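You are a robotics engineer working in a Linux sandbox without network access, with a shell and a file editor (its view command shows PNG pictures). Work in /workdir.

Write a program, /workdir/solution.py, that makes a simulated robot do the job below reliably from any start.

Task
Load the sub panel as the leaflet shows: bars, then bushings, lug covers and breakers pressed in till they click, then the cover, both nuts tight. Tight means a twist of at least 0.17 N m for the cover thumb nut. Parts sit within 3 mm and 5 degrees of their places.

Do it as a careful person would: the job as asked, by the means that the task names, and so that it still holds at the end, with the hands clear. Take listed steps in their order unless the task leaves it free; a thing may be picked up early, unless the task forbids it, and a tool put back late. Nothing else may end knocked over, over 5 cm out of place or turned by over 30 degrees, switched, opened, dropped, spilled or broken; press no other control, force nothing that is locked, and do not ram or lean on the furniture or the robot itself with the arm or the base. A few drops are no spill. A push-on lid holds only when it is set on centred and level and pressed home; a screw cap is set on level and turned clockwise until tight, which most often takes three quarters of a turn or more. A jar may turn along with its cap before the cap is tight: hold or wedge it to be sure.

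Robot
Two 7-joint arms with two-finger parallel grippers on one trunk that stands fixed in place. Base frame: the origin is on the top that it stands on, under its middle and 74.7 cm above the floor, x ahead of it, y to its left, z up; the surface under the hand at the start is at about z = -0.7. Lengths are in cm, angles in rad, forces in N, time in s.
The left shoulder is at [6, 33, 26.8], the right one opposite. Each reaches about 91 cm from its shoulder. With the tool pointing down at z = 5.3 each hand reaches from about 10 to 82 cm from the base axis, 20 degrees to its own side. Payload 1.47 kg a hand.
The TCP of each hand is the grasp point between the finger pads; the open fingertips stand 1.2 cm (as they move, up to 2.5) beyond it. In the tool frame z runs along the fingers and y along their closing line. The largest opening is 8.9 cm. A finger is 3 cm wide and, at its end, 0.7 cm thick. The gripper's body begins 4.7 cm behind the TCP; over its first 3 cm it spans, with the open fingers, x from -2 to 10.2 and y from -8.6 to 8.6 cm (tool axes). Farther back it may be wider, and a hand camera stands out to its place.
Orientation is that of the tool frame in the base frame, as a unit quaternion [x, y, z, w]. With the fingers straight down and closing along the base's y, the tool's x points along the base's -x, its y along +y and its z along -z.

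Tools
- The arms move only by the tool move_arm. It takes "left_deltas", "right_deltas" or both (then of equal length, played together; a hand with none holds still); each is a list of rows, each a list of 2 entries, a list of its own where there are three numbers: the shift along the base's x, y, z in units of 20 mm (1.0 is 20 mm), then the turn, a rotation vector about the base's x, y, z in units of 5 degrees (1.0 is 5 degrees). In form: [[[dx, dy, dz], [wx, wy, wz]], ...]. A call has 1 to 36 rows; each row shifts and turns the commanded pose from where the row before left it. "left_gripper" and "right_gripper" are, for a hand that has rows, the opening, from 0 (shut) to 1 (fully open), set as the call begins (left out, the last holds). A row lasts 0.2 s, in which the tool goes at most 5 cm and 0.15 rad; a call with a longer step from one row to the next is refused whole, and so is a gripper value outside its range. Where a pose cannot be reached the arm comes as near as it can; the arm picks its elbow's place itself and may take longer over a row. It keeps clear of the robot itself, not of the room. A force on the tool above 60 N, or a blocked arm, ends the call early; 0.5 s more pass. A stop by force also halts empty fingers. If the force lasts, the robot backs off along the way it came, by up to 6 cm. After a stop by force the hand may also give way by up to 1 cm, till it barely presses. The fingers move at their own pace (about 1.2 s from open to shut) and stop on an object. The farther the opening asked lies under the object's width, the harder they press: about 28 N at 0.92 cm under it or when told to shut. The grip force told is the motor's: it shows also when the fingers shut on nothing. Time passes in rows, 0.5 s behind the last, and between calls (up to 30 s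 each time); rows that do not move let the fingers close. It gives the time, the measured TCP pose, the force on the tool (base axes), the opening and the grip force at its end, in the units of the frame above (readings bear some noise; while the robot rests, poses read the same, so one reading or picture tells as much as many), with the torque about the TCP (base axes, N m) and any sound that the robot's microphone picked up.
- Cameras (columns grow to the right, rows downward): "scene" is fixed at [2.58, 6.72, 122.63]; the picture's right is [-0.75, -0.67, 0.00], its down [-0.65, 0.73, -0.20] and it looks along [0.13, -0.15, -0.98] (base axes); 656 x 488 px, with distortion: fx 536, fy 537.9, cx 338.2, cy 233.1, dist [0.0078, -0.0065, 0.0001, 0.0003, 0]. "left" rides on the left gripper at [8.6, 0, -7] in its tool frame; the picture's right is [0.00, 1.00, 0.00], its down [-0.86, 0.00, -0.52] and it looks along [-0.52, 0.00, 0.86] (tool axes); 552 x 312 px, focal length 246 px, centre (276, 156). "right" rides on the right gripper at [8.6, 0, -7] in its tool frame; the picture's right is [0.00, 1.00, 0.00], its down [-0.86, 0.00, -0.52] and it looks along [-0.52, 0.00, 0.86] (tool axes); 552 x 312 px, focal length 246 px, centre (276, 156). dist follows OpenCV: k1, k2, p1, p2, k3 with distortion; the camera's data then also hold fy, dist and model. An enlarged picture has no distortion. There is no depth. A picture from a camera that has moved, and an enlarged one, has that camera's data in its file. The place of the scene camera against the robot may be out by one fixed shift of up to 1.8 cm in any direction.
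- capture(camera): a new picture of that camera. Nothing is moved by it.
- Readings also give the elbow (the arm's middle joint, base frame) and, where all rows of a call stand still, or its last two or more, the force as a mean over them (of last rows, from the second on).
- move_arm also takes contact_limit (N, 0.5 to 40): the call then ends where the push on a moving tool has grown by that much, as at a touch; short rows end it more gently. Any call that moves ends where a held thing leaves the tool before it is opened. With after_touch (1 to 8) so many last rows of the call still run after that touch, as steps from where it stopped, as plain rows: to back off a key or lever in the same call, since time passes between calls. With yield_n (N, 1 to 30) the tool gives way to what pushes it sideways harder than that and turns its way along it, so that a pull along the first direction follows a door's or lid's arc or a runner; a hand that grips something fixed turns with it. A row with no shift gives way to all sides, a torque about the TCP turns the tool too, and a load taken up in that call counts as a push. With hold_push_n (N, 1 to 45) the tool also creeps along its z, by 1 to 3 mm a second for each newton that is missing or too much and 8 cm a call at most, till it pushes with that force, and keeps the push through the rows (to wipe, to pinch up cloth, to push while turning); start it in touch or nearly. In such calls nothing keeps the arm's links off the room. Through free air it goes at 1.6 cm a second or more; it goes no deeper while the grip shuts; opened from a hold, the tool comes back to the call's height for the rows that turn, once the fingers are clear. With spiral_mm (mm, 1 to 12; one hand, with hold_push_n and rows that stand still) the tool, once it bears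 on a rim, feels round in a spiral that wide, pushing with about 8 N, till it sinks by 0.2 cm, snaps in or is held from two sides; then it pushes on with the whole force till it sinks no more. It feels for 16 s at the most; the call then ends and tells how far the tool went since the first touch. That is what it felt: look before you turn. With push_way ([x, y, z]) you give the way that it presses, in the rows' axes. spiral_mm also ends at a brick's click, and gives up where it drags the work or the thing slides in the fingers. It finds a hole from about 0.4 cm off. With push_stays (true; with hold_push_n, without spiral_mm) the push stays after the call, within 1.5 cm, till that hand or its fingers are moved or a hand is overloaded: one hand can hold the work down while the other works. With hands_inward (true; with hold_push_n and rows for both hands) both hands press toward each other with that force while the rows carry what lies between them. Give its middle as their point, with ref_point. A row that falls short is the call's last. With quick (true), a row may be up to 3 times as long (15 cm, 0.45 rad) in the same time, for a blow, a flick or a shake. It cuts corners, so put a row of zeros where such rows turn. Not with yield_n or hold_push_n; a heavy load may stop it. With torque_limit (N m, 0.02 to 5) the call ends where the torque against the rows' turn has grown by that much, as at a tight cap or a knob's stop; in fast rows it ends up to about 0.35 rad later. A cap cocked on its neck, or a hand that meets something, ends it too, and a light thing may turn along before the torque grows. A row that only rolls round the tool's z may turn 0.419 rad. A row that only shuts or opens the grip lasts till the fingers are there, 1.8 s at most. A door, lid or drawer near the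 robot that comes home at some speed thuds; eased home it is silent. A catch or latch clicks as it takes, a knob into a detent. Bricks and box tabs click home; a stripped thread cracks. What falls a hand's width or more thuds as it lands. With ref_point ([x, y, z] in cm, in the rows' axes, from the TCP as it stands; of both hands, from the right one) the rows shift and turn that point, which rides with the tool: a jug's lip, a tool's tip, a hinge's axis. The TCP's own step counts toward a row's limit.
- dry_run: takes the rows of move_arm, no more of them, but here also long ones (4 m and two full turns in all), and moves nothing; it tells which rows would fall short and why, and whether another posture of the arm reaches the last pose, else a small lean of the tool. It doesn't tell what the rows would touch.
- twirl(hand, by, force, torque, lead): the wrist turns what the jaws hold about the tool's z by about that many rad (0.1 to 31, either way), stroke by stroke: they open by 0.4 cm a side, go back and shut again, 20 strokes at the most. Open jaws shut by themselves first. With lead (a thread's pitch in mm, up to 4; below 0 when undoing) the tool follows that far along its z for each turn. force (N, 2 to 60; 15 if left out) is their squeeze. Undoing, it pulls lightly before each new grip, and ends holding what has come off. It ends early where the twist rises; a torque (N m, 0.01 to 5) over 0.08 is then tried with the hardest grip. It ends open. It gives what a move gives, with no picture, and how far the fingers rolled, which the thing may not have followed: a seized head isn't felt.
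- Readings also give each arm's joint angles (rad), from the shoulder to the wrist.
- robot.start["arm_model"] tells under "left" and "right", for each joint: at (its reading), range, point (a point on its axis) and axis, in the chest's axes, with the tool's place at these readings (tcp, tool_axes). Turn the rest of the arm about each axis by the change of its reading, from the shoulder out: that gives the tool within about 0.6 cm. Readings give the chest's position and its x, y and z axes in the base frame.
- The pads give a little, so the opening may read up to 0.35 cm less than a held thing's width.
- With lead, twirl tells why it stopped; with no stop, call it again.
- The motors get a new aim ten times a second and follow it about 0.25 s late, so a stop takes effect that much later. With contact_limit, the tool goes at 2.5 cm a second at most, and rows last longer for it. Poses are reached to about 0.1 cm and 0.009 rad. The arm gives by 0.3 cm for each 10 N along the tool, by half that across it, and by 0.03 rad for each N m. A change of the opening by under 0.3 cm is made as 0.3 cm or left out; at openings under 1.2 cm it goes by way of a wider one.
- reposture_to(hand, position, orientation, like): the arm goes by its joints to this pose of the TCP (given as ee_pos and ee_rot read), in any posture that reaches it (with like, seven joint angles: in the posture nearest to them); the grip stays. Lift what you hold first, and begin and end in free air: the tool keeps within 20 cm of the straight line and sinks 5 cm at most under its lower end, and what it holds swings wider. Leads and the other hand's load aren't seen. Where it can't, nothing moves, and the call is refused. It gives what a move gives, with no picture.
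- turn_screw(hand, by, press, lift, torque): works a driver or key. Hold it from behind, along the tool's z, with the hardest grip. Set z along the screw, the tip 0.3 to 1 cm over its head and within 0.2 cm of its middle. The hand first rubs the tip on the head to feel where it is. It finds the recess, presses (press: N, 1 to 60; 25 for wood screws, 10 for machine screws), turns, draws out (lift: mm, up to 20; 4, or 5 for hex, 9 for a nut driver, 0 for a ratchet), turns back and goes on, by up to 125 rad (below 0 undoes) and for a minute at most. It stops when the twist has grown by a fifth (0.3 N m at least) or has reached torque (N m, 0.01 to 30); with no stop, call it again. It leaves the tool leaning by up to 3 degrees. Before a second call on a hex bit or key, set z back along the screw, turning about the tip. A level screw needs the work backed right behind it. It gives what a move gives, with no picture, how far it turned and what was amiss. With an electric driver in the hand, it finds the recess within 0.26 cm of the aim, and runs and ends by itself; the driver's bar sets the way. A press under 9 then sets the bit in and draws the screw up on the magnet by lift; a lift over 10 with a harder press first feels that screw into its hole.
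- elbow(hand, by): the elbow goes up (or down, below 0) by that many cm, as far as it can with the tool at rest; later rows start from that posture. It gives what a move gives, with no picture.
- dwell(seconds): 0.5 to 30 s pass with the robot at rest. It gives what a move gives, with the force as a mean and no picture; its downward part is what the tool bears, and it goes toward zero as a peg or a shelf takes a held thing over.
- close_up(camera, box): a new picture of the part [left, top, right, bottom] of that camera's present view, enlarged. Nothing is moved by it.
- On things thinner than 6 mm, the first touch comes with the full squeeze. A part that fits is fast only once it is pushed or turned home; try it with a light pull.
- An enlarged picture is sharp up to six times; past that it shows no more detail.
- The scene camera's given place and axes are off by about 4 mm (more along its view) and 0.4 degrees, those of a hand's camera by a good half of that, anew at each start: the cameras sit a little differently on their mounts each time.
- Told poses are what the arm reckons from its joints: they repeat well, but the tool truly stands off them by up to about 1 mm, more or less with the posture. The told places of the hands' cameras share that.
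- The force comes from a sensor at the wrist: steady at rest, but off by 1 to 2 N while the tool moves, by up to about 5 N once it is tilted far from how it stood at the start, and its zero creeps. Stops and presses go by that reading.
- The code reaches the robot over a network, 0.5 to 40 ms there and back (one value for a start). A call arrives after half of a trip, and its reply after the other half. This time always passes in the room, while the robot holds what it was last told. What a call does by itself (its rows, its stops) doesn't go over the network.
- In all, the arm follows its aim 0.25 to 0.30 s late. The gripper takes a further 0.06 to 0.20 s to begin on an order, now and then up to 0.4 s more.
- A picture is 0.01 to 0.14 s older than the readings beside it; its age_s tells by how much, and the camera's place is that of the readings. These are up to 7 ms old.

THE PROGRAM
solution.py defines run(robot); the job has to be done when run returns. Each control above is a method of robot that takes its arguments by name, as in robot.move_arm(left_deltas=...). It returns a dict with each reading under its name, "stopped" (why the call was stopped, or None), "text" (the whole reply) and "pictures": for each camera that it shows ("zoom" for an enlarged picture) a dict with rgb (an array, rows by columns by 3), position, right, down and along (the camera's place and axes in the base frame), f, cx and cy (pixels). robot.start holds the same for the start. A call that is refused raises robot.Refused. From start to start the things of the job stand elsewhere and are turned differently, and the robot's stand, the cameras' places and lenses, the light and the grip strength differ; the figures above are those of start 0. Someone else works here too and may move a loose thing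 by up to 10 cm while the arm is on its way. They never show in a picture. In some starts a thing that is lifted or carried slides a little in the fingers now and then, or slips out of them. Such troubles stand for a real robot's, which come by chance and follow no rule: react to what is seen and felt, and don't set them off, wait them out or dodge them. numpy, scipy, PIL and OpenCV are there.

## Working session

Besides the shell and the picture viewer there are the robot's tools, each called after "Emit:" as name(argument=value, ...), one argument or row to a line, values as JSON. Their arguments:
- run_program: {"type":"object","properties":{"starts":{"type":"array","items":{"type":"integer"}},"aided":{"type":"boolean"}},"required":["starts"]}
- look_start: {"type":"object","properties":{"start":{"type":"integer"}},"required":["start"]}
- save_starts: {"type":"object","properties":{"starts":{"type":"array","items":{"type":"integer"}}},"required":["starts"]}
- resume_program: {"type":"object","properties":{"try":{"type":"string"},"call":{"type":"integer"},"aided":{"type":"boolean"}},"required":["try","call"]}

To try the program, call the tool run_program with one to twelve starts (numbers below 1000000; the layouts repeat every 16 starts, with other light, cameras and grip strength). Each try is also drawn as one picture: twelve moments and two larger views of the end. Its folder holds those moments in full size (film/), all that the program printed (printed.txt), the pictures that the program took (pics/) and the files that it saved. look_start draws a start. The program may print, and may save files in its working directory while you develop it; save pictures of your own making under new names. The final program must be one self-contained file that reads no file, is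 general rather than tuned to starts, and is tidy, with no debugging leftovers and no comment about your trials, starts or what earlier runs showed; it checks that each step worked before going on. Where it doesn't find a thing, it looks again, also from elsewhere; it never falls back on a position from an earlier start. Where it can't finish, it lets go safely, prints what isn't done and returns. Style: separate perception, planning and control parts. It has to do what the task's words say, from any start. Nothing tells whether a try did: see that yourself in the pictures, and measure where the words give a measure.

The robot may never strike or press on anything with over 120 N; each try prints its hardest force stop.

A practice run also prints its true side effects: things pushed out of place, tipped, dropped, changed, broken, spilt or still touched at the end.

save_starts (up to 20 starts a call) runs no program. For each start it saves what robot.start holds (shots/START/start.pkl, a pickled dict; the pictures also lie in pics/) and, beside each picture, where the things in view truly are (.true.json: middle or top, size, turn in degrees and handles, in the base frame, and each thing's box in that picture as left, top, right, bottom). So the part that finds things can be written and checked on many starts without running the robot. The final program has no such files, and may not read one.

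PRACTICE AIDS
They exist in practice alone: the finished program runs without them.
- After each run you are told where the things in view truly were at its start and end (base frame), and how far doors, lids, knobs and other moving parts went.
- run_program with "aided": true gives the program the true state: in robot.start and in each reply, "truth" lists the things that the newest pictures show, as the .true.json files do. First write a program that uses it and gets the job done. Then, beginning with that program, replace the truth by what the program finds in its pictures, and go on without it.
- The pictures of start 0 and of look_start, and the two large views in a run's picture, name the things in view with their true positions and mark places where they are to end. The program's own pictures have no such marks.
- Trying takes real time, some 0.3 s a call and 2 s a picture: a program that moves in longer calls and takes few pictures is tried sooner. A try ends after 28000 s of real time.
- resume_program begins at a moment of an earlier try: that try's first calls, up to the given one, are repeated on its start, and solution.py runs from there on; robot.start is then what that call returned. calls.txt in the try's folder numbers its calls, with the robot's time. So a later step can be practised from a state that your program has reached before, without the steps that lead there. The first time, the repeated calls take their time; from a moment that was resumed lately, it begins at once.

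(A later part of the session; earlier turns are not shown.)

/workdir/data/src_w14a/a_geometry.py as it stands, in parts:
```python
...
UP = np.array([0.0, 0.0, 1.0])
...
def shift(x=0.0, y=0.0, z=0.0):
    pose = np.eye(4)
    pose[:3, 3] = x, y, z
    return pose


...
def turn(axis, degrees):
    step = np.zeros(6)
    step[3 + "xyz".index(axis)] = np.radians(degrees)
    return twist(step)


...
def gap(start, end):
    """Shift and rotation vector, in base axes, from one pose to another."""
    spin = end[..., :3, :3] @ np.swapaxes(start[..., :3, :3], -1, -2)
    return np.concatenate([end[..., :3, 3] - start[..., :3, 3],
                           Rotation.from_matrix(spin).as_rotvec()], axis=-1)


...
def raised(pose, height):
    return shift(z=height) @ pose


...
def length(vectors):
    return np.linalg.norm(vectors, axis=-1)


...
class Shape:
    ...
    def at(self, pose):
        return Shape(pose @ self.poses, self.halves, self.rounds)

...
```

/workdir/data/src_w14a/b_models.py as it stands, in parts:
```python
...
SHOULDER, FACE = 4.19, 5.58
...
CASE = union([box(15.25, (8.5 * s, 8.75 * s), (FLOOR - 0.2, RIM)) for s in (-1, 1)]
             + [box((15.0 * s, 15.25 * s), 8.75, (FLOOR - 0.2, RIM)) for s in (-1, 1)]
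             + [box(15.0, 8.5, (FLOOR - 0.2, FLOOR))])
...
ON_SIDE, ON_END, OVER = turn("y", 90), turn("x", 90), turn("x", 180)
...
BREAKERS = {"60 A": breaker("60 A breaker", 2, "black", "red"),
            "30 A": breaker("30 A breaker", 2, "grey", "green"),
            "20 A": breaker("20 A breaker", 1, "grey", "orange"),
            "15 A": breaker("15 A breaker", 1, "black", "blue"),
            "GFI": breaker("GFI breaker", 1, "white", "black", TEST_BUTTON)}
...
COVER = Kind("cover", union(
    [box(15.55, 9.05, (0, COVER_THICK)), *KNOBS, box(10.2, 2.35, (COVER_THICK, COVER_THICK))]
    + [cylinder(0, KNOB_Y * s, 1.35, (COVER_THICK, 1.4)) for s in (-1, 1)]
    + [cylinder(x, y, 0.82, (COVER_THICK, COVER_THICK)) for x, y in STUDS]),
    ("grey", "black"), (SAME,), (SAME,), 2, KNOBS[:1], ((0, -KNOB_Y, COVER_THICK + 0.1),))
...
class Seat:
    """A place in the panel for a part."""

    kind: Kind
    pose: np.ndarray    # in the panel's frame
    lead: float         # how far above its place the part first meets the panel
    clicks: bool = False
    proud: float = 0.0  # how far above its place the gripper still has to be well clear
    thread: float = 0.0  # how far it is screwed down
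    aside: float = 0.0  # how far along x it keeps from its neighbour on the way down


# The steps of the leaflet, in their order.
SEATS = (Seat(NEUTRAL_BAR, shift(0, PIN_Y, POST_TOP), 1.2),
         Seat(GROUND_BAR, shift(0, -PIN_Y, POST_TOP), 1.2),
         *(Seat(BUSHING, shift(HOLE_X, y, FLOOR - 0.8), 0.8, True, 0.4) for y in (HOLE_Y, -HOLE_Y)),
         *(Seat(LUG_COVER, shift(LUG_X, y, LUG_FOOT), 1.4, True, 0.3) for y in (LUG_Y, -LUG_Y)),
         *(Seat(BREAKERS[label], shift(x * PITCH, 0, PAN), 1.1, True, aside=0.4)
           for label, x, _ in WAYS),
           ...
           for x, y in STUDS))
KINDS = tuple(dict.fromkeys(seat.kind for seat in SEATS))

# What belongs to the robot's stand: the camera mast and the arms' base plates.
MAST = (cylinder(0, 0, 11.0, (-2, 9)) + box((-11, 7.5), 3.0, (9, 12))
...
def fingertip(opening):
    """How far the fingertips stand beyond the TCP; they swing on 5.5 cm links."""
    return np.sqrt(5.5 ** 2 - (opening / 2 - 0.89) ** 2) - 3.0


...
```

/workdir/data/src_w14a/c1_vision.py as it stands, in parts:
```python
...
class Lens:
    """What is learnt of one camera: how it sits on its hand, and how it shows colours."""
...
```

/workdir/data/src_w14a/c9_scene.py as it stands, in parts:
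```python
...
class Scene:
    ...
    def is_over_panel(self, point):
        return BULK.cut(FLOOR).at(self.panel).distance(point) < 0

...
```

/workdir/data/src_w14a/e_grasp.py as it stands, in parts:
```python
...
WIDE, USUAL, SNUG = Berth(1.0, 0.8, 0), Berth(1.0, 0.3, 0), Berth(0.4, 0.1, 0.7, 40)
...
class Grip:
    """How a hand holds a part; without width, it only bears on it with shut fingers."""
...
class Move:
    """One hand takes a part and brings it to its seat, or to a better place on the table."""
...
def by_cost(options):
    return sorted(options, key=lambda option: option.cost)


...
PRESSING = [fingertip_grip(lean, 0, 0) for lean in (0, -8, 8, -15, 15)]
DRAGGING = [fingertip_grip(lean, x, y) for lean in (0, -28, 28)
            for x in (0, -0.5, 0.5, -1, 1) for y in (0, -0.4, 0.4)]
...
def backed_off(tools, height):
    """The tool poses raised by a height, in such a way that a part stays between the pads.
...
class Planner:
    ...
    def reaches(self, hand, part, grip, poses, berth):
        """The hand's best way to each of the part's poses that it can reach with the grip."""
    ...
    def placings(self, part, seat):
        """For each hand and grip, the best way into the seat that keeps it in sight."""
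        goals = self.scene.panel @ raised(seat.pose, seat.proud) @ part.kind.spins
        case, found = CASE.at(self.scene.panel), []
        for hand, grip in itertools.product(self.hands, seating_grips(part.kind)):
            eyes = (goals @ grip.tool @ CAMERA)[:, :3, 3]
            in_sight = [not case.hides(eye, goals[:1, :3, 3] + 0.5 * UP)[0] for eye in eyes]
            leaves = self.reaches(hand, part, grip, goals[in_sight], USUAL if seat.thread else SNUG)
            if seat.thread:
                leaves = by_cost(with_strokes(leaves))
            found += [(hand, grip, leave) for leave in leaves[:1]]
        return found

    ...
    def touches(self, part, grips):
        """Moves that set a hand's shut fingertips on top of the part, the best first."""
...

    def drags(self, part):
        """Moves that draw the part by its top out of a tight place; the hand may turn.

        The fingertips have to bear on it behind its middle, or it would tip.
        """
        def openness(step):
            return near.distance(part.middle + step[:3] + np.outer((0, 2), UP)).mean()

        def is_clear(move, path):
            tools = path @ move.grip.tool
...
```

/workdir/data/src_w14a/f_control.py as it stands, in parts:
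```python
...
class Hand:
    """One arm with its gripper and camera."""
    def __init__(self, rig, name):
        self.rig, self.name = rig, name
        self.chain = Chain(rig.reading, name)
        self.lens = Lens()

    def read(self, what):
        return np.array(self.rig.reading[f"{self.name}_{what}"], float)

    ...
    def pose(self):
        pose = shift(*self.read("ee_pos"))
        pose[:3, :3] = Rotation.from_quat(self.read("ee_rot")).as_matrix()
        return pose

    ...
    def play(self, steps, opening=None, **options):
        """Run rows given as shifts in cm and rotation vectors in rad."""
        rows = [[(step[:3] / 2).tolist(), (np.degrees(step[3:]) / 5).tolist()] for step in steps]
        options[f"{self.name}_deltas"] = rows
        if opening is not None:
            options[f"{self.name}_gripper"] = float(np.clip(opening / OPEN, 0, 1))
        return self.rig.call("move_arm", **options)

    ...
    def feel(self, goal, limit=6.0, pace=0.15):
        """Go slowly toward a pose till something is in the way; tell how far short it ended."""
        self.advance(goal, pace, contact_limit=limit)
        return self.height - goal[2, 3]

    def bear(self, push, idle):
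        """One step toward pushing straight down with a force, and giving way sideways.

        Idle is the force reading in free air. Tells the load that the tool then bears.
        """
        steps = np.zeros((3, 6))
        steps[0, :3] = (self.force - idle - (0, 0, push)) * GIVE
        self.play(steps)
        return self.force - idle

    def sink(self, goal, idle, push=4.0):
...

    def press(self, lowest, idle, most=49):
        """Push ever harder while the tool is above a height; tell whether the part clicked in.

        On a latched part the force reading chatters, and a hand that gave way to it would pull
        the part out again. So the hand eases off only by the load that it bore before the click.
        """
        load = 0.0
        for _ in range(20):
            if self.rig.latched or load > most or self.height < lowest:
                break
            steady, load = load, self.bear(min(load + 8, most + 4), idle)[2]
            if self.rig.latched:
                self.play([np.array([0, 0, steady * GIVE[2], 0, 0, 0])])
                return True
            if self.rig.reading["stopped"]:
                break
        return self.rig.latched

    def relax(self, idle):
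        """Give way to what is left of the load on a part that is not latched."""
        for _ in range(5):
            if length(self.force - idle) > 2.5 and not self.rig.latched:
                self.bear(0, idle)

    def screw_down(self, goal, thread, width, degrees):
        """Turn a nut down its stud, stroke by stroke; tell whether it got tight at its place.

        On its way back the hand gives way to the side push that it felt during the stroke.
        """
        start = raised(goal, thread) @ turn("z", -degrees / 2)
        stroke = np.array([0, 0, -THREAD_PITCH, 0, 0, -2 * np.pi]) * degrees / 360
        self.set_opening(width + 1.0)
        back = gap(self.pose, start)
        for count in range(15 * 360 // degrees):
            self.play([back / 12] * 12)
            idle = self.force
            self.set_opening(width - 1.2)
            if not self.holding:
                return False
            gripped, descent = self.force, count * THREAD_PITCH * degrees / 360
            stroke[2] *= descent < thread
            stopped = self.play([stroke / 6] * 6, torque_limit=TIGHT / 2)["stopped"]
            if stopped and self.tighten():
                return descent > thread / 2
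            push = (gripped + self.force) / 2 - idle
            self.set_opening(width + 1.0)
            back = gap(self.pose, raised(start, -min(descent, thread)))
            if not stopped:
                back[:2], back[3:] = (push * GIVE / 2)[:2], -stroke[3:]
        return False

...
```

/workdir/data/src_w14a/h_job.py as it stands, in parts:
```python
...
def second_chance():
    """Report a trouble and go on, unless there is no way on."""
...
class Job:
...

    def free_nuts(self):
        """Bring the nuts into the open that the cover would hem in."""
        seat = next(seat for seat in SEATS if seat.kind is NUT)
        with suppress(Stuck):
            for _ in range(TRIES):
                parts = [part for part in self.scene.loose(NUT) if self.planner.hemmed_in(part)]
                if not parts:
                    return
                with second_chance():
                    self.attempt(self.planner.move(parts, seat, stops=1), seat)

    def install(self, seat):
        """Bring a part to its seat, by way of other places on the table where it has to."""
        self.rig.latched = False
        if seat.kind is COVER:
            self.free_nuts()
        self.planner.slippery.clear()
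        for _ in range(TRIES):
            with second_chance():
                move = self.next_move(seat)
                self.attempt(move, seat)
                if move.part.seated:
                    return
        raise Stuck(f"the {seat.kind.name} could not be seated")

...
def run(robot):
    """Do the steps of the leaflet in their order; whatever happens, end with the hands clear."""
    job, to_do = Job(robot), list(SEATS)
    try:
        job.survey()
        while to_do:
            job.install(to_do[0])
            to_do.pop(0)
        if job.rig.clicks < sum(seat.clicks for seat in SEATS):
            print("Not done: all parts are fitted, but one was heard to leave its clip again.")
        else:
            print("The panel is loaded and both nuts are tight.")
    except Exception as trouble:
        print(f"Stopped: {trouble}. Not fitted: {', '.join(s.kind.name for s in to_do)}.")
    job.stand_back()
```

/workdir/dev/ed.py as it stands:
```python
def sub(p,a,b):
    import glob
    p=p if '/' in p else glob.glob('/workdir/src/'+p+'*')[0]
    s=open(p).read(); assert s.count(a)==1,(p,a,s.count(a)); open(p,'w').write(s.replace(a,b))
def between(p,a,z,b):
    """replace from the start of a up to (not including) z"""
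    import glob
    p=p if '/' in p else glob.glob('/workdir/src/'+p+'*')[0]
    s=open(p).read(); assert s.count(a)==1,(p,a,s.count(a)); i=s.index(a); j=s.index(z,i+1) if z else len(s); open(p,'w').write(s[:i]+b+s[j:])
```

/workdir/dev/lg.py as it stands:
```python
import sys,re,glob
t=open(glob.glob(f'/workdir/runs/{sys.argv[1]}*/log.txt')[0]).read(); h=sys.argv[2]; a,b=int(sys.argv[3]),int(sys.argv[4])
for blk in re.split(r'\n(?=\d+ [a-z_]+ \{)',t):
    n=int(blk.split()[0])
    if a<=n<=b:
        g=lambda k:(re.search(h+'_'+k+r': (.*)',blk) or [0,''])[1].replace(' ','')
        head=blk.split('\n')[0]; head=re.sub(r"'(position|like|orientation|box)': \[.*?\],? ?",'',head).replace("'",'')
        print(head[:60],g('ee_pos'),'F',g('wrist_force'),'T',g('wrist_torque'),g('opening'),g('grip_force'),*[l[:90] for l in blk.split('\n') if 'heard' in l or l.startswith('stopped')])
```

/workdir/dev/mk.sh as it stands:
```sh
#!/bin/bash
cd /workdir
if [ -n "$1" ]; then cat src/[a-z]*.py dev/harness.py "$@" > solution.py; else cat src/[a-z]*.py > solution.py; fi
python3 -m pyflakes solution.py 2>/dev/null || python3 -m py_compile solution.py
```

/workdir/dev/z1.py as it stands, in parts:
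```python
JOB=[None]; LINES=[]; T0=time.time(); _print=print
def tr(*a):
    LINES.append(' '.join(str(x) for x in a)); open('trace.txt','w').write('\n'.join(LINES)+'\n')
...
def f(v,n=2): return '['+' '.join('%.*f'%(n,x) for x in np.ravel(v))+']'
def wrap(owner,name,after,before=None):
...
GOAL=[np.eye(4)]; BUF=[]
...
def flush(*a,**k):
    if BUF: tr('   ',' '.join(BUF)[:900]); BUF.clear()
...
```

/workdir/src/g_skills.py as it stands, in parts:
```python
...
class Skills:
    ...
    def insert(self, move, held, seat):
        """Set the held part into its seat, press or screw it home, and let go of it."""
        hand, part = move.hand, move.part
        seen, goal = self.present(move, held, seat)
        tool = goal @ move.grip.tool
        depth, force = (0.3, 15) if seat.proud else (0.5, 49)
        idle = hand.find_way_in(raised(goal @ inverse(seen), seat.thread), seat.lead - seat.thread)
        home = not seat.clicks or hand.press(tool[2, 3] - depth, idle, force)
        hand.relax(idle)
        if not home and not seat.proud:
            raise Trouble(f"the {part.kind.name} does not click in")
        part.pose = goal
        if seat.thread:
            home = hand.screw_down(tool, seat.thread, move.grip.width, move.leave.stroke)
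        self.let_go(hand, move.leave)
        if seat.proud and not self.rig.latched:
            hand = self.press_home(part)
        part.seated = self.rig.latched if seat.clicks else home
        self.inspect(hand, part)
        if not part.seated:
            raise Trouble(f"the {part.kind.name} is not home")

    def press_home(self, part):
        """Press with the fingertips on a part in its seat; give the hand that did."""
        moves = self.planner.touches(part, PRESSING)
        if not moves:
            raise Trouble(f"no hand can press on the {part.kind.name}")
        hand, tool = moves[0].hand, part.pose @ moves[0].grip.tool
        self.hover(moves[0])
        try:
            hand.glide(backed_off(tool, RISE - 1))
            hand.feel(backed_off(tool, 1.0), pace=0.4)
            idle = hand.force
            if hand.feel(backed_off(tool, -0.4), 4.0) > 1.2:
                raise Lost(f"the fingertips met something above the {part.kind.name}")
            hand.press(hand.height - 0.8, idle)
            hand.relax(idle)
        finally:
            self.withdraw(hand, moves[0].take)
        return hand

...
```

Emit:
run_program(
  starts=[131,132,133,134,137,138],
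  aided=true,
)

```text
start 131: the program ran to its end; ended at 2108 s after 1317 calls; force stops 0; side effects: none; picture: runs/067_start131/film.png
truly, at the start (base frame, cm): silver neutral bar middle [57.2, -1.6, -0.2], turned 45.0 degrees; copper ground bar middle [42.1, 5.7, -0.2], turned -74.0 degrees; gray panel cover middle [33.4, 72.7, 1.5], turned 166.0 degrees; black double breaker middle [29.7, 3.5, 1.5], turned -84.0 degrees; gray single breaker middle [25.7, -19.0, 0.3], turned -107.0 degrees; black single breaker middle [13.0, -10.5, 0.3], turned -80.0 degrees; gray double breaker middle [41.8, 21.2, 1.5], turned -76.0 degrees; white single breaker middle [16.7, 4.8, 0.3], turned 119.0 degrees; black single breaker middle [34.3, -7.2, 0.3], turned -79.0 degrees; black cable bushing middle [15.2, 50.1, 0.2], turned 82.0 degrees; yellow lug cover middle [13.3, 20.9, 0.1], turned 72.0 degrees; cover thumb nut middle [51.1, 31.0, -0.2], turned 40.0 degrees; black cable bushing middle [39.4, 47.0, 0.2], turned -124.0 degrees; yellow lug cover middle [50.4, 36.7, 0.1], turned 158.0 degrees; cover thumb nut middle [51.7, 21.9, -0.2], turned 165.0 degrees; leaflet middle [65.2, 26.7, 12.3], turned -92.0 degrees
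truly, at the end (base frame, cm): silver neutral bar middle [35.2, 25.2, 4.3], turned -92.0 degrees; copper ground bar middle [22.6, 25.6, 4.3], turned 87.0 degrees; gray panel cover middle [28.9, 25.5, 9.2], turned -93.0 degrees; black double breaker middle [29.2, 33.0, 6.8], turned -92.0 degrees; gray single breaker middle [29.0, 29.2, 6.8], turned -92.0 degrees; black single breaker middle [28.5, 16.5, 6.8], turned -92.0 degrees; gray double breaker middle [28.8, 22.9, 6.8], turned -93.0 degrees; white single breaker middle [28.6, 19.0, 6.8], turned -92.0 degrees; black single breaker middle [28.9, 26.7, 6.8], turned -93.0 degrees; cover thumb nut middle [36.6, 38.7, 9.0], turned -136.0 degrees; black cable bushing middle [31.3, 12.7, 1.5], turned -163.0 degrees; yellow lug cover middle [32.0, 38.1, 4.0], turned 177.0 degrees; cover thumb nut middle [21.2, 12.1, 9.0], turned -14.0 degrees
Looking again: the part slipped out of the fingers.
The panel is loaded and both nuts are tight.

start 132: the program ran to its end; ended at 1942 s after 1272 calls; force stops 0; side effects: none; picture: runs/067_start132/film.png
truly, at the start (base frame, cm): silver neutral bar middle [33.1, -47.7, 0.2], turned 152.0 degrees; copper ground bar middle [53.5, -38.9, 0.2], turned -28.0 degrees; gray panel cover middle [31.2, 44.5, 2.1], turned 99.0 degrees; black double breaker middle [15.0, 6.6, 1.9], turned -15.0 degrees; black single breaker middle [47.8, -12.5, 0.7], turned 44.0 degrees; gray double breaker middle [57.8, -27.8, 1.9], turned -46.0 degrees; white single breaker middle [28.8, -29.9, 0.7], turned -28.0 degrees; black single breaker middle [41.1, -27.1, 0.7], turned -128.0 degrees; black cable bushing middle [43.6, 16.6, 0.6], turned -4.0 degrees; yellow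 lug cover middle [48.2, 2.8, 0.5], turned -122.0 degrees; cover thumb nut middle [47.2, 34.2, 0.2], turned -25.0 degrees; black cable bushing middle [54.2, 5.1, 0.6], turned -23.0 degrees; yellow lug cover middle [49.3, 24.2, 0.5], turned -166.0 degrees; cover thumb nut middle [41.3, 3.3, 0.2], turned -94.0 degrees; leaflet middle [68.2, -0.2, 12.7], turned -90.0 degrees; panel cover rest middle [32.1, 39.9, 0.1], turned -85.0 degrees
truly, at the end (base frame, cm): gray panel cover middle [31.5, -0.1, 9.6], turned 91.0 degrees; black double breaker middle [31.5, 7.6, 7.2], turned -89.0 degrees; gray single breaker middle [31.6, 3.8, 7.2], turned -89.0 degrees; black single breaker middle [31.6, 1.3, 7.2], turned -88.0 degrees; gray double breaker middle [31.7, -2.5, 7.2], turned -89.0 degrees; white single breaker middle [31.7, -6.4, 7.2], turned -89.0 degrees; black single breaker middle [31.7, -8.9, 7.2], turned -89.0 degrees; black cable bushing middle [34.8, -12.6, 1.9], turned 86.0 degrees; yellow lug cover middle [28.8, 12.8, 4.4], turned -179.0 degrees; cover thumb nut middle [38.5, 13.7, 9.4], turned 37.0 degrees; black cable bushing middle [28.8, -12.6, 1.9], turned -68.0 degrees; yellow lug cover middle [34.0, 12.8, 4.4], turned 1.0 degrees; cover thumb nut middle [24.7, -13.7, 9.4], turned -141.0 degrees
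Looking again: the bushing has been moved.
The panel is loaded and both nuts are tight.

start 133: the program ran to its end; ended at 2042 s after 1313 calls; force stops 0; side effects: none; picture: runs/067_start133/film.png
truly, at the start (base frame, cm): silver neutral bar middle [36.3, -20.5, -0.1], turned 9.0 degrees; copper ground bar middle [55.8, -14.8, -0.1], turned 165.0 degrees; gray panel cover middle [48.1, 57.6, 1.8], turned 11.0 degrees; black double breaker middle [34.4, -8.5, 1.6], turned -26.0 degrees; gray single breaker middle [6.3, -10.6, 0.4], turned -147.0 degrees; black single breaker middle [18.8, -6.2, 0.4], turned 21.0 degrees; gray double breaker middle [23.3, -17.9, 1.6], turned -142.0 degrees; white single breaker middle [51.7, -26.1, 0.4], turned 105.0 degrees; black single breaker middle [20.2, -34.0, 0.4], turned -162.0 degrees; black cable bushing middle [43.4, 17.3, 0.3], turned -51.0 degrees; yellow lug cover middle [10.5, 15.0, 0.2], turned 12.0 degrees; cover thumb nut middle [15.5, 29.2, -0.1], turned -15.0 degrees; black cable bushing middle [38.4, 31.4, 0.3], turned -89.0 degrees; yellow lug cover middle [50.3, 29.5, 0.2], turned 146.0 degrees; cover thumb nut middle [42.5, 25.0, -0.1], turned -24.0 degrees; leaflet middle [66.4, 16.5, 12.4], turned -90.0 degrees
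truly, at the end (base frame, cm): copper ground bar middle [24.5, 14.3, 4.4], turned 88.0 degrees; gray panel cover middle [30.9, 13.9, 9.3], turned 87.0 degrees; black double breaker middle [31.2, 21.5, 6.9], turned -93.0 degrees; gray single breaker middle [31.0, 17.7, 6.9], turned -93.0 degrees; black single breaker middle [30.9, 15.2, 6.9], turned -93.0 degrees; gray double breaker middle [30.7, 11.4, 6.9], turned -93.0 degrees; white single breaker middle [30.5, 7.6, 6.9], turned -92.0 degrees; black single breaker middle [30.4, 5.0, 6.9], turned -93.0 degrees; black cable bushing middle [33.2, 1.2, 1.6], turned 45.0 degrees; cover thumb nut middle [38.6, 27.1, 9.1], turned -126.0 degrees; black cable bushing middle [27.2, 1.5, 1.6], turned -92.0 degrees; yellow lug cover middle [34.0, 26.6, 4.1], turned -3.0 degrees; cover thumb nut middle [23.1, 0.7, 9.1], turned 128.0 degrees
The panel is loaded and both nuts are tight.

start 134: the program ran to its end; ended at 1860 s after 1167 calls; force stops 0; side effects: none; picture: runs/067_start134/film.png
truly, at the start (base frame, cm): silver neutral bar middle [45.2, -60.0, 0.4], turned 129.0 degrees; copper ground bar middle [42.9, -45.6, 0.4], turned -57.0 degrees; gray panel cover middle [44.5, 22.3, 2.3], turned 175.0 degrees; black double breaker middle [24.5, -37.1, 2.1], turned -66.0 degrees; black single breaker middle [43.8, -28.9, 0.8], turned -56.0 degrees; gray double breaker middle [30.9, -47.3, 2.1], turned 111.0 degrees; white single breaker middle [23.0, -61.5, 0.8], turned -69.0 degrees; black single breaker middle [11.4, -44.7, 0.8], turned 110.0 degrees; black cable bushing middle [10.1, 13.0, 0.7], turned 87.0 degrees; yellow lug cover middle [42.2, 7.4, 0.6], turned 168.0 degrees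; cover thumb nut middle [43.9, -9.0, 0.3], turned -20.0 degrees; black cable bushing middle [22.6, 9.2, 0.7], turned 74.0 degrees; yellow lug cover middle [29.0, 5.7, 0.6], turned -92.0 degrees; cover thumb nut middle [44.5, -0.8, 0.3], turned 119.0 degrees; leaflet middle [64.8, -16.9, 12.8], turned -93.0 degrees; panel cover rest middle [40.4, 22.2, 0.3], turned -100.0 degrees
truly, at the end (base frame, cm): copper ground bar middle [23.7, -14.5, 4.9], turned 86.0 degrees; gray panel cover middle [30.0, -15.0, 9.8], turned 87.0 degrees; black double breaker middle [30.4, -7.3, 7.4], turned -94.0 degrees; gray single breaker middle [30.2, -11.1, 7.4], turned -93.0 degrees; black single breaker middle [30.1, -13.6, 7.4], turned -92.0 degrees; gray double breaker middle [29.8, -17.4, 7.4], turned -94.0 degrees; white single breaker middle [29.6, -21.2, 7.4], turned -93.0 degrees; black single breaker middle [29.5, -23.8, 7.4], turned -93.0 degrees; yellow lug cover middle [33.3, -2.3, 4.5], turned -3.0 degrees; cover thumb nut middle [37.9, -1.7, 9.5], turned -72.0 degrees; yellow lug cover middle [28.1, -2.0, 4.5], turned 86.0 degrees; cover thumb nut middle [22.1, -28.0, 9.5], turned 126.0 degrees
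The panel is loaded and both nuts are tight.

start 137: the program ran to its end; ended at 2010 s after 1287 calls; force stops 0; side effects: none; picture: runs/067_start137/film.png
truly, at the start (base frame, cm): silver neutral bar middle [32.8, -4.8, 0.6], turned 40.0 degrees; copper ground bar middle [47.9, 2.8, 0.6], turned 105.0 degrees; gray panel cover middle [36.8, 55.9, 2.2], turned -132.0 degrees; black double breaker middle [46.1, -17.6, 2.3], turned 68.0 degrees; gray single breaker middle [17.2, -22.5, 1.0], turned -62.0 degrees; black single breaker middle [13.7, 3.8, 1.0], turned 48.0 degrees; gray double breaker middle [16.1, -8.6, 2.3], turned -3.0 degrees; white single breaker middle [28.8, -27.9, 1.0], turned -98.0 degrees; black single breaker middle [61.9, -18.2, 1.0], turned -142.0 degrees; black cable bushing middle [37.6, 16.3, 0.9], turned 159.0 degrees; yellow lug cover middle [41.6, 22.2, 0.8], turned -4.0 degrees; cover thumb nut middle [43.1, 33.2, 0.5], turned -24.0 degrees; black cable bushing middle [12.1, 17.3, 0.9], turned -99.0 degrees; yellow lug cover middle [42.8, 15.7, 0.8], turned -113.0 degrees; cover thumb nut middle [42.2, 1.2, 0.5], turned 83.0 degrees; leaflet middle [61.4, 14.9, 13.0], turned -80.0 degrees
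truly, at the end (base frame, cm): silver neutral bar middle [32.7, 13.4, 5.1], turned -84.0 degrees; copper ground bar middle [20.1, 12.0, 5.1], turned 96.0 degrees; gray panel cover middle [26.4, 12.8, 10.0], turned 96.0 degrees; black double breaker middle [25.5, 20.3, 7.6], turned -83.0 degrees; gray single breaker middle [26.0, 16.5, 7.6], turned -84.0 degrees; black single breaker middle [27.3, 3.9, 7.6], turned -84.0 degrees; gray double breaker middle [26.6, 10.2, 7.6], turned -84.0 degrees; white single breaker middle [27.0, 6.4, 7.6], turned -84.0 degrees; black single breaker middle [26.2, 14.0, 7.6], turned -84.0 degrees; black cable bushing middle [24.7, -0.1, 2.2], turned -124.0 degrees; yellow lug cover middle [22.4, 25.2, 4.7], turned -84.0 degrees; cover thumb nut middle [20.8, -1.6, 9.7], turned -107.0 degrees; yellow lug cover middle [27.6, 25.7, 4.7], turned -174.0 degrees; cover thumb nut middle [32.0, 27.0, 9.7], turned -155.0 degrees
Looking again: the part slipped out of the fingers.
The panel is loaded and both nuts are tight.

start 138: the program ran to its end; ended at 2105 s after 1426 calls; force stops 0; side effects: none; picture: runs/067_start138/film.png
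truly, at the start (base frame, cm): silver neutral bar middle [47.2, -25.0, 0.1], turned -34.0 degrees; copper ground bar middle [1.1, -19.8, 0.1], turned 55.0 degrees; gray panel cover middle [40.0, 34.4, 2.0], turned -4.0 degrees; black double breaker middle [34.2, -21.2, 1.8], turned -168.0 degrees; gray single breaker middle [16.0, -6.9, 0.5], turned -10.0 degrees; black single breaker middle [21.9, -30.1, 2.6], turned -107.0 degrees; gray double breaker middle [22.1, -44.8, 1.8], turned -41.0 degrees; white single breaker middle [52.1, -38.6, 0.5], turned 139.0 degrees; black single breaker middle [40.4, -44.9, 0.5], turned -133.0 degrees; black cable bushing middle [45.1, 16.9, 0.4], turned 164.0 degrees; yellow lug cover middle [15.6, 1.2, 0.3], turned 139.0 degrees; cover thumb nut middle [46.1, 2.3, 0.0], turned -176.0 degrees; black cable bushing middle [8.9, 12.6, 0.4], turned -150.0 degrees; cover thumb nut middle [43.5, 7.6, 0.0], turned 63.0 degrees; leaflet middle [66.0, 1.4, 12.6], turned -93.0 degrees; panel cover rest middle [44.8, 31.7, 0.0], turned -107.0 degrees
truly, at the end (base frame, cm): silver neutral bar middle [36.8, 1.1, 4.6], turned 85.0 degrees; gray panel cover middle [30.7, 1.7, 9.5], turned 85.0 degrees; black double breaker middle [31.2, 9.2, 7.2], turned -95.0 degrees; gray single breaker middle [30.9, 5.4, 7.1], turned -94.0 degrees; black single breaker middle [30.7, 2.9, 7.1], turned -95.0 degrees; gray double breaker middle [30.4, -0.9, 7.1], turned -95.0 degrees; white single breaker middle [30.1, -4.7, 7.1], turned -95.0 degrees; black single breaker middle [29.8, -7.3, 7.1], turned -94.0 degrees; black cable bushing middle [26.5, -10.7, 1.8], turned 177.0 degrees; cover thumb nut middle [38.8, 14.6, 9.2], turned 79.0 degrees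; cover thumb nut middle [22.4, -11.4, 9.2], turned 27.0 degrees
Looking again: the part slipped out of the fingers.
Trying again: the 20 A breaker is not home.
Trying again: the 20 A breaker is not home.
Trying again: the 15 A breaker is not home.
Trying again: the 15 A breaker is not home.
Trying again: the 15 A breaker is not home.
Not done: all parts are fitted, but one was heard to leave its clip again.
```

```bash
cd /workdir && dev/mk.sh; for s in 131 132 133 134 137 138; do echo "== $s $(grep -h '^heard' runs/067_start$s/log.txt | sort | uniq -c | tr '\n' ' ' | tr -s ' ')"; done; grep -v "^  seen\|^  inhand\|^  search\|^  review\| to \[" runs/067_start138/trace.txt | cut -c1-260 | sed -n '/^bushing/,/^cover/p'
```

```text
== 131  10 heard: snap 
== 132  10 heard: snap 
== 133  10 heard: snap 
== 134  10 heard: snap 
== 137  10 heard: snap 
== 138  4 heard: pop 1 heard: pop, pop 15 heard: snap 1 heard: thud 
bushing right SEAT from [8.9 12.7 0.5] up1.0 w2.9 tilt0 cost7 c201 t454
    [-0.02,0.01>0.12] 0.12/3 0.12/3 0.11/4 0.11/4 | 0.11/7 0.13/15(5) 0.13/17(5) 0.14/4 0.14/1 0.14/1 FINGERTIP 0.88/4 0.90/12 0.89/16(5) 0.88/23(6) 0.88/27(7) 0.87/34(8) 0.75/36(9)!
  shows True [0.01 -0.03 -0.00] 0.69 s92 [('[-0.0 -0.1 0.1]', 0)]
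bushing left SEAT from [45.1 17.0 0.4] up1.0 w2.9 tilt10 cost10 c263 t548
    [-0.00,-0.02>0.17] 0.17/2 0.17/3 0.16/5 0.16/5 | 0.16/6 0.16/10 0.14/16(6) 0.15/5 0.18/1 0.18/2 0.18/-0 0.18/0 FINGERTIP 0.90/4 0.88/10 0.87/14(5) 0.85/20(7) 0.84/23(7) 0.75/26(7)!
  shows True [-0.03 0.03 -0.01] 0.68 s99 [('[0.0 0.0 0.1]', 0)]
lug cover left SEAT from [15.5 1.3 0.3] up1.0 w2.1 tilt10 cost8 c324 t642
    [0.10,0.01>1.40] 1.40/3 1.40/3 1.40/8 1.40/8 spiral[-0.07,0.01>-0.01] |
  shows True [-0.02 -0.02 0.00] 0.96 s106 [('[-0.0 -0.0 0.1]', 0)]
lug cover right SEAT from [12.0 16.0 0.4] up1.0 w2.1 tilt10 cost8 c393 t755
    [-0.03,-0.03>1.29] 1.29/3 1.29/5 1.29/5 1.29/6 spiral[-0.16,0.00>0.00] -0.01/3 | -0.02/7 -0.04/11(6) -0.13/13(5)!
  shows True [0.00 -0.00 0.00] 0.95 s117 [('[0.0 0.1 0.0]', 0)]
** Looking again: the part slipped out of the fingers. c481 s126
  spot [41 56 3] [2] c519 s142+4 t1012 [41.2 55.9 2.5] tilt0 sup0.74 [('e breaker', 0)]
60 A breaker left SEAT from [41.2 55.9 2.5] up1.0 w4.4 tilt0 cost4 c519 t1012
    [-0.05,-0.05>0.16] 0.14/4 0.13/4 0.13/4 0.12/5 | 0.11/7 0.11/11 0.08/18(4) 0.07/22(5) 0.06/28(6) 0.05/31(7) -0.02/34(6)!
  shows True [0.01 -0.03 -0.01] 0.72 s152 [('[0.1 -0.0 0.0]', 0)]
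20 A breaker left SEAT from [42.0 54.0 2.6] up1.0 w4.4 tilt0 cost7 c613 t1206
    [0.01,0.01>0.11] 0.10/3 0.10/3 0.10/3 0.10/6 | 0.10/5 0.09/11 0.12/16(5) 0.11/22(7) 0.11/25(6) 0.10/31(8) 0.06/36(7) -0.05/38(8)!
   heard: pop c652
  shows True [0.01 -0.06 0.01] 0.88 s167 [('[0.1 0.0 0.1]', 0)]
** Trying again: the 20 A breaker is not home. c654 s168
20 A breaker left SEAT from [30.8 5.4 7.1] up1.0 w4.4 tilt0 cost8 c654 t1264
    [-0.01,-0.02>0.15] 0.14/3 0.14/3 0.14/5 0.13/3 | 0.13/7 0.11/11 0.11/17(4) 0.10/22(6) 0.10/28(8) 0.09/33(7) 0.09/36(7) -0.01/39(6)!
   heard: pop, pop c693
  shows True [0.04 0.08 0.01] 0.81 s174 [('[0.0 -0.0 0.1]', 0)]
** Trying again: the 20 A breaker is not home. c695 s175
20 A breaker left SEAT from [30.9 5.4 7.1] up1.0 w4.4 tilt0 cost8 c695 t1316
    [0.00,-0.03>0.12] 0.11/3 0.11/3 0.11/3 0.11/3 | 0.11/7 0.10/13 0.10/18(5) 0.09/24(7) 0.09/27(6) 0.08/33(8) 0.07/36(6) -0.04/40(8)!
  shows True [0.03 -0.02 -0.02] 0.87 s181 [('[0.0 -0.0 0.0]', 0)]
15 A breaker left SEAT from [21.9 -30.2 2.3] up1.0 w4.4 tilt0 cost10 c732 t1362
    [-0.02,0.01>0.64] 0.43/-1 0.31/-0 0.13/-0 -0.01/-0 | -0.02/5 -0.01/11(5) -0.01/15(6) -0.01/21(7) -0.02/24(7) -0.02/29(6) -0.03/35(9) -0.14/37(8)!
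   heard: pop c774
  shows True [0.01 0.05 0.01] 0.78 s188 [('[0.0 0.1 0.1]', 0)]
** Trying again: the 15 A breaker is not home. c776 s189
15 A breaker left SEAT from [30.7 2.8 7.1] up1.0 w4.4 tilt0 cost8 c776 t1419
    [-0.04,0.01>0.00] -0.01/3 | -0.01/5 -0.02/11(5) -0.03/15(6) -0.04/20(6) -0.04/24(6) -0.05/29(8) -0.06/32(6) -0.19/35(7)!
  shows True [0.00 0.00 0.00] 0.75 s195 [('[0.0 0.0 0.0]', 0)]
30 A breaker right SEAT from [36.0 -28.0 2.6] up1.0 w4.4 tilt0 cost6 c842 t1518
    [-0.03,0.05>0.13] 0.14/4 0.14/5 0.14/2 0.14/5 | 0.13/7 0.13/10 0.12/17(4) 0.12/21(6) 0.12/26(6) 0.11/30(6) 0.11/35(7) 0.10/38(7) 0.01/42(8)!
  shows True [0.04 -0.01 0.03] 0.86 s206 [('[0.1 -0.0 0.0]', 0)]
GFI breaker right SEAT from [42.0 -26.0 2.6] up1.0 w4.4 tilt0 cost6 c909 t1630
    [-0.08,-0.02>0.06] 0.05/3 0.05/4 0.05/4 0.05/4 | 0.05/6 0.04/13 0.04/17 0.04/23(6) 0.03/26(6) 0.02/32(8) 0.01/38(8) -0.11/40(8)!
  shows True [0.02 -0.04 0.01] 0.86 s217 [('[0.0 0.0 0.0]', 0)]
15 A breaker right SEAT from [36.0 -28.0 2.6] up1.0 w4.4 tilt0 cost9 c972 t1734
    [-0.09,0.01>0.54] 0.37/0 0.23/0 0.10/-0 -0.01/-0 | -0.08/5 -0.09/9 -0.09/16(4) -0.10/20(6) -0.10/26(8) -0.11/32(7) -0.11/35(7) -0.13/41(8) -0.23/43(6)!
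   heard: pop c1013
  shows True [-0.02 0.10 0.00] 0.73 s228 [('[-0.1 -0.0 0.1]', 0)]
** Trying again: the 15 A breaker is not home. c1015 s229
15 A breaker right SEAT from [29.9 -7.3 7.1] up1.0 w4.4 tilt0 cost8 c1015 t1797
    [0.05,-0.02>0.92] 0.84/0 0.75/1 0.64/1 0.54/1 0.42/0 0.31/0 0.20/0 0.05/0 -0.02/1 | -0.02/7 -0.04/12 -0.04/18(5) -0.05/22(6) -0.05/28(8) -0.06/31(7) -0.06/37(8) -0.07/41(8) -0.15/45(8)!
   heard: pop c1059
  shows True [0.01 0.09 0.01] 0.80 s235 [('[-0.1 0.0 0.1]', 0)]
** Trying again: the 15 A breaker is not home. c1061 s236
15 A breaker right SEAT from [29.9 -7.3 7.1] up1.0 w4.4 tilt0 cost8 c1061 t1859
    [-0.04,-0.03>0.19] 0.08/0 0.04/2 0.04/3 0.04/3 0.04/3 | 0.04/8 0.03/12 0.03/20(6) 0.00/24(6) 0.00/29(8) -0.01/35(7) -0.02/38(8) -0.11/42(8)!
  shows True [0.00 -0.01 0.00] 0.69 s242 [('[-0.1 -0.0 -0.0]', 0)]
cover left SEAT from [40.0 34.5 2.0] up1.0 w5.5 tilt11 cost10 c1099 t1920
```

```bash
cd /workdir && python3 dev/lg.py 067_start138 left 641 653 | cut -c1-150; echo; python3 dev/lg.py 067_start138 left 690 694 | cut -c1-150;echo; python3 dev/lg.py 067_start138 left 727 731 | cut -c1-150; echo; python3 dev/lg.py 067_start138 left 771 775 | cut -c1-150; echo; python3 dev/lg.py 067_start138 right 1010 1014 | cut -c1-150; echo;  python3 dev/lg.py 067_start138 right 1056 1060 | cut -c1-150; awk '/^693 /,/^694 /' runs/067_start138/log.txt | grep -v "^right\|^chest\|joint\|elbow" | cut -c1-160
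```

```text
641 move_arm {} [30.82,4.85,10.63] F [-1.2,1.5,5.0] T [-0.01,0.11,0.03] 4.41 27.7
642 move_arm {} [30.8,4.86,10.63] F [-0.3,0.7,4.3] T [-0.09,0.06,0.02] 4.41 27.7
643 move_arm {} [30.82,4.84,10.62] F [-2.0,2.4,10.6] T [0.09,0.2,0.06] 4.41 27.4
644 move_arm {} [30.83,4.83,10.65] F [-3.4,4.0,15.4] T [0.18,0.3,0.09] 4.41 28.2
645 move_arm {} [30.83,4.83,10.64] F [-4.8,4.9,21.3] T [0.26,0.34,0.12] 4.41 27.9
646 move_arm {} [30.81,4.82,10.64] F [-3.5,5.9,24.6] T [0.32,0.31,0.1] 4.41 28.0
647 move_arm {} [30.81,4.83,10.63] F [-5.7,5.5,30.7] T [0.37,0.41,0.13] 4.41 27.7
648 move_arm {} [30.77,4.86,10.59] F [-4.3,5.3,35.1] T [0.39,0.3,0.11] 4.41 27.2
649 move_arm {} [30.81,4.89,10.48] F [-3.5,7.2,37.2] T [0.32,0.34,0.1] 4.41 27.7 heard: snap
650 move_arm {} [30.8,4.9,10.49] F [4.2,-3.8,10.2] T [-0.14,-0.12,0.06] 4.41 28.0
651 move_arm {left_gripper: 0.5416666666666666} [30.8,4.9,10.47] F [0.2,0.5,-0.1] T [-0.09,0.03,0.01] 4.81 0.1
652 move_arm {} [30.12,5.35,18.89] F [0.1,0.5,0.0] T [-0.09,0.01,0.01] 4.81 0.0 heard: pop
653 close_up {camera: left, }  F  T   

690 move_arm {} [30.82,4.97,10.41] F [-2.6,6.0,38.9] T [0.41,0.43,-0.02] 4.41 27.7 heard: snap
691 move_arm {} [30.82,4.98,10.41] F [2.5,-2.1,16.1] T [0.01,0.12,-0.05] 4.41 28.0
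692 move_arm {left_gripper: 0.5416666666666666} [30.81,4.99,10.39] F [0.2,0.6,-0.3] T [-0.1,0.03,0.0] 4.81 0.1
693 move_arm {} [30.24,5.43,18.83] F [0.3,0.5,-0.2] T [-0.1,0.04,0.0] 4.81 0.1 heard: pop, pop
694 close_up {camera: left, }  F  T   

727 move_arm {} [30.84,4.91,10.61] F [-3.9,5.5,35.2] T [0.41,0.24,0.03] 4.41 27.5
728 move_arm {} [30.83,4.96,10.5] F [-3.6,7.5,39.1] T [0.23,0.28,0.0] 4.41 28.2 heard: snap
729 move_arm {} [30.82,4.97,10.5] F [5.4,-4.2,11.4] T [0.0,0.07,0.01] 4.41 28.0
730 move_arm {left_gripper: 0.5416666666666666} [30.83,4.96,10.5] F [0.2,0.4,-0.3] T [-0.07,0.01,0.01] 4.81 0.0
731 move_arm {} [30.29,5.48,18.77] F [0.1,0.7,0.0] T [-0.12,0.0,0.0] 4.81 0.0

771 move_arm {} [30.64,2.45,10.38] F [-2.5,7.7,36.1] T [0.4,0.47,0.04] 4.41 27.4 heard: snap
772 move_arm {} [30.63,2.46,10.38] F [8.2,-5.9,8.7] T [0.44,0.68,0.02] 4.41 27.9
773 move_arm {left_gripper: 0.5416666666666666} [30.64,2.46,10.37] F [0.3,0.6,0.3] T [-0.1,0.04,0.01] 4.83 0.0
774 move_arm {} [30.14,2.96,18.79] F [0.3,0.6,-0.3] T [-0.11,0.03,0.01] 4.83 0.2 heard: pop
775 close_up {camera: left, }  F  T   

1010 move_arm {} [29.85,-7.63,10.41] F [-4.4,-5.4,41.4] T [-0.09,0.64,-0.1] 4.41 27.6 heard: snap
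1011 move_arm {} [29.84,-7.63,10.41] F [6.9,8.1,6.7] T [0.54,-0.14,-0.1] 4.41 28.4
1012 move_arm {right_gripper: 0.5416666666666666} [29.84,-7.64,10.39] F [0.0,-0.8,-0.3] T [0.12,0.01,0.0] 4.81 0.0
1013 move_arm {} [29.24,-8.2,18.79] F [-0.2,-0.9,-0.7] T [0.14,-0.01,0.0] 4.81 0.0 heard: pop
1014 close_up {camera: right, }  F  T   

1056 move_arm {} [29.86,-7.63,10.43] F [-4.3,-8.1,43.7] T [-0.08,0.55,0.02] 4.41 28.0 heard: snap
1057 move_arm {} [29.86,-7.63,10.43] F [5.3,2.9,13.9] T [0.13,0.41,0.03] 4.41 27.8
1058 move_arm {right_gripper: 0.5416666666666666} [29.86,-7.63,10.43] F [0.1,-1.6,-0.3] T [0.25,0.03,0.0] 4.81 0.0
1059 move_arm {} [29.16,-8.24,18.6] F [-0.1,-1.1,-0.8] T [0.17,-0.01,0.0] 4.81 0.1 heard: pop
1060 close_up {camera: right, }  F  T   
693 move_arm {}
   time: 996.0
left_ee_pos: [30.24, 5.43, 18.83]
left_ee_rot: [-0.678, 0.735, -0.004, 0.003]
left_wrist_force: [0.3, 0.5, -0.2]
left_wrist_torque: [-0.1, 0.04, 0.0]
left_opening: 4.81
left_grip_force: 0.1
heard: pop, pop
694 close_up {'camera': 'left', 'box': [190.3821349344255, 83.17513108689735, 348.6954638399475, 172.6565778595837]}
```

```bash
cd /workdir && grep -h "^stopped" runs/067_start13[1-4]/log.txt | sed 's/[0-9.]\+/N/g; s/(left hand)\|(right hand)//' | sort | uniq -c | sort -rn | cut -c1-260 | head -8; cat dev/t_reg.py | head -40
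```

```text
    106 stopped in row N : the force on the tool changed by as much as was asked; the commanded pose now lies on the row's line, as far along as the tool got
     16 stopped: the twist at the wrist rose to the torque asked for
      8 stopped in row N : the torque grew by the amount asked; the commanded pose is now the measured one
      6 stopped in row N : it sank and bears again, or is held from two sides; the commanded pose is now the measured one
      5 stopped RAISED reposture_to was refused: it found no way there; nothing moved
      1 stopped in row N : the held thing left the tool; the commanded pose is now the measured one
      1 stopped RAISED the part slipped out of the fingers
from lib import *
import re
for run in ('060_start98','061_start103','052_start27'):
    L=[l for l in open(f'/workdir/runs/{run}/trace.txt') if re.match(r'[\w ]+? (left|right) ',l) and l[0]!=' ']
    for l in [l for i,l in enumerate(L) if i%5==0 or 'PASS' in l or 'w0.0' in l][:7]:
        name=re.match(r'([\w ]+?) (left|right) ',l).group(1); n=int(re.search(r' c(\d+) t',l).group(1))
        S,rig,P=planner_ck(run,n); k=K[name]; seat=[s for s in SEATS if s.kind is k][-len(S.loose(k))]
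        try: m=P.move(S.loose(k),seat); print(run,n,name,m.hand.name,m.seats,m.grip.width,m.leave.pose[:3,3].round(1),round(m.cost,2))
        except Stuck as e: print(run,n,e)
```

```bash
cd /workdir && (cd dev && python3 t_reg.py > /tmp/reg_a.txt) ; python3 - <<'E'
import sys; sys.path.insert(0,'dev')
from ed import *
sub('f_','''        self.lens = Lens()
''','''        self.lens = Lens()
        self.strain = np.zeros(3)   # while it bears on something, how far it is told to go beyond
''')
sub('f_','''        options[f"{self.name}_deltas"] = rows
''','''        options[f"{self.name}_deltas"], self.strain = rows, np.zeros(3)
''')
sub('f_','''        self.play(steps)
        return self.force - idle
''','''        aim = self.read("ee_pos") + self.strain + steps[0, :3]
        if not self.play(steps)["stopped"]:
            self.strain = aim - self.read("ee_pos")
        return self.force - idle
''')
between('f_','''    def press(self, lowest''','''    def screw_down''','''    def press(self, lowest, idle, most=49):
        """Push ever harder while the tool is above a height; tell whether the part clicked in."""
        load = 0.0
        for _ in range(20):
            if self.rig.latched:
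                break
            load = self.bear(min(load + 8, most + 4), idle)[2]
            if self.rig.reading["stopped"] or load > most or self.height < lowest:
                break
        return self.rig.latched

    def relax(self, idle):
        """Take the strain off the tool, and give way to what is left of the load.

        Not so on a latched part: there the force reading chatters, and the hand would pull it out.
        """
        self.play([np.append(-self.strain - 0.05 * UP, np.zeros(3))])
        for _ in range(5):
            if length(self.force - idle) > 2.5 and not self.rig.latched:
                self.bear(0, idle)

''')
sub('e_','''DRAGGING = [''','''BESIDE_TOGGLE = [Grip(shift(x, 1.8, FACE) @ OVER @ turn("z", roll) @ shift(z=-fingertip(0)), 0, 0)
                 for x, roll in ((0, 0), (0, 180))]
DRAGGING = [''')
sub('e_','''[Grip(shift(x, 1.8, FACE) @ OVER @ turn("z", roll) @ shift(z=-fingertip(0)), 0, 0)
                 for x, roll in ((0, 0), (0, 180))]''','''[Grip(shift(0, 1.8, FACE) @ turn("z", a) @ PRESSING[0].tool, 0, 0)
                 for a in (0, 180)]''')
sub('e_','''    def drags(self, part):
''','''    def presses(self, part):
        """Moves that press on a part in its seat, clear of any toggle or button; the best first."""
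        if part.kind not in BREAKERS.values():
            return self.touches(part, PRESSING)
        return by_cost(Move(part, hand, grip, reach, reach, False)
                       for hand, grip in itertools.product(self.hands, BESIDE_TOGGLE)
                       for reach in self.reaches(hand, part, grip, part.pose[None], SNUG))

    def drags(self, part):
''')
sub('e_','''        case, found = CASE.at(self.scene.panel), []
''','''        case, found = CASE.at(self.scene.panel), []
        berth = USUAL if seat.thread else replace(SNUG, play=seat.play)
''')
sub('e_','''goals[in_sight], USUAL if seat.thread else SNUG)''','''goals[in_sight], berth)''')
sub('b_','''    aside: float = 0.0  # how far along x it keeps from its neighbour on the way down
''','''    aside: float = 0.0  # how far along x it keeps from its neighbour on the way down
    play: float = 0.4   # how much wider than the part the fingers have room to open there
''')
sub('b_','''1.1, True, aside=0.4)''','''1.1, True, aside=0.4, play=1.2)''')
sub('g_','''        moves = self.planner.touches(part, PRESSING)
''','''        moves, self.rig.latched = self.planner.presses(part), False
''')
sub('g_','''        if seat.proud and not self.rig.latched:
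''','''        if seat.clicks and not self.rig.latched:
''')
sub('h_','''    def free_nuts(self):
''','''    def mend_clips(self):
        """If a clip was heard to let go of a fitted part, press on them all till it takes again."""
        for part in [part for part in self.scene.parts if part.seated and part.kind in CLIPPED]:
            if self.rig.clicks < len(CLIPPED):
                with second_chance():
                    self.skills.press_home(part)

    def free_nuts(self):
''')
sub('h_','''        self.rig.latched = False
        if seat.kind is COVER:
            self.free_nuts()
''','''        self.rig.latched = False
        if seat.kind is COVER:
            self.mend_clips()
            self.free_nuts()
''')
sub('h_','''                    self.skills.press_home(part)
''','''                    self.skills.press_home(part)
        self.rig.latched = False
''')
sub('h_','''job.rig.clicks < sum(seat.clicks for seat in SEATS):''','''job.rig.clicks < len(CLIPPED):''')
sub('b_','''KINDS = tuple(dict.fromkeys(seat.kind for seat in SEATS))
''','''KINDS = tuple(dict.fromkeys(seat.kind for seat in SEATS))
CLIPPED = tuple(seat.kind for seat in SEATS if seat.clicks)
''')
E
awk 'length>100' src/*.py; dev/mk.sh; (cd dev && python3 t_reg.py > /tmp/reg_b.txt); diff /tmp/reg_a.txt /tmp/reg_b.txt; wc -l /tmp/reg_b.txt
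cat > dev/w3.py <<'E'
# practice only: pull some breakers out of their clips once; leave one for the check before the cover
PULLED=set(); _relax=Hand.relax
def relax(hand,idle):
    _relax(hand,idle); key=sum(p.seated for p in JOB[0].scene.parts)
    if hand.holding and hand.rig.latched and key not in PULLED and key in (6,8,10):
        PULLED.add(key); at=hand.pose; n=0
        for k in range(24):
            hand.play([np.array([0,0,0.15,0,0,0])]); n+=1
            if not hand.rig.latched: break
        hand.feel(raised(at,0.15),3.0,0.06)
        if key==8: hand.rig.latched=True
Hand.relax=relax
def _ph0(sk,part):
    flush(); m=sk.planner.presses(part); tr('  press_home',part.kind.name,len(m))
    if m: GOAL[0]=part.pose@m[0].grip.tool
wrap(Skills,'press_home',None,_ph0)
wrap(Job,'mend_clips',lambda r,c,job:(flush(),tr('clips',c,job.rig.clicks)),lambda job:job.rig.clicks)
E
cat >> dev/z1.py <<'E'
def _wd(r,c,sk,hand,reach):
    if sk.scene.is_over_panel(c[:3,3]*(1,1,0)+(0,0,5)) and not hand.holding: BUF.append('up'+f(gap(backed_off(c,hand.height-c[2,3]),hand.pose)[:2]))
wrap(Skills,'withdraw',_wd,lambda sk,hand,reach:hand.pose)
wrap(Hand,'relax',lambda r,c,hand,idle:BUF.append('eased'+f(c,1)+f(hand.force-idle,0)),lambda hand,idle:hand.strain)
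E
dev/mk.sh dev/z1.py dev/w3.py
```

```text
3,5c3,5
< 060_start98 516 20 A breaker right True 4.36 [28.9 18.9  3.9] 8.23
< 060_start98 705 GFI breaker left False 7.58 [ 12.7 -12.    0.7] 18.72
< 060_start98 905 15 A breaker left False 7.58 [ 32.  -12.   -0.6] 15.23
---
> 060_start98 516 20 A breaker right True 4.36 [28.9 18.9  3.9] 7.39
> 060_start98 705 GFI breaker left False 7.58 [ 12.7 -12.    0.7] 17.78
> 060_start98 905 15 A breaker left False 7.58 [ 32.  -12.   -0.6] 14.39
14c14
< 061_start103 1079 20 A breaker left True 4.36 [31.1  2.3  4.1] 6.61
---
> 061_start103 1079 20 A breaker left True 4.36 [31.1  2.3  4.1] 5.99
16 /tmp/reg_b.txt
```

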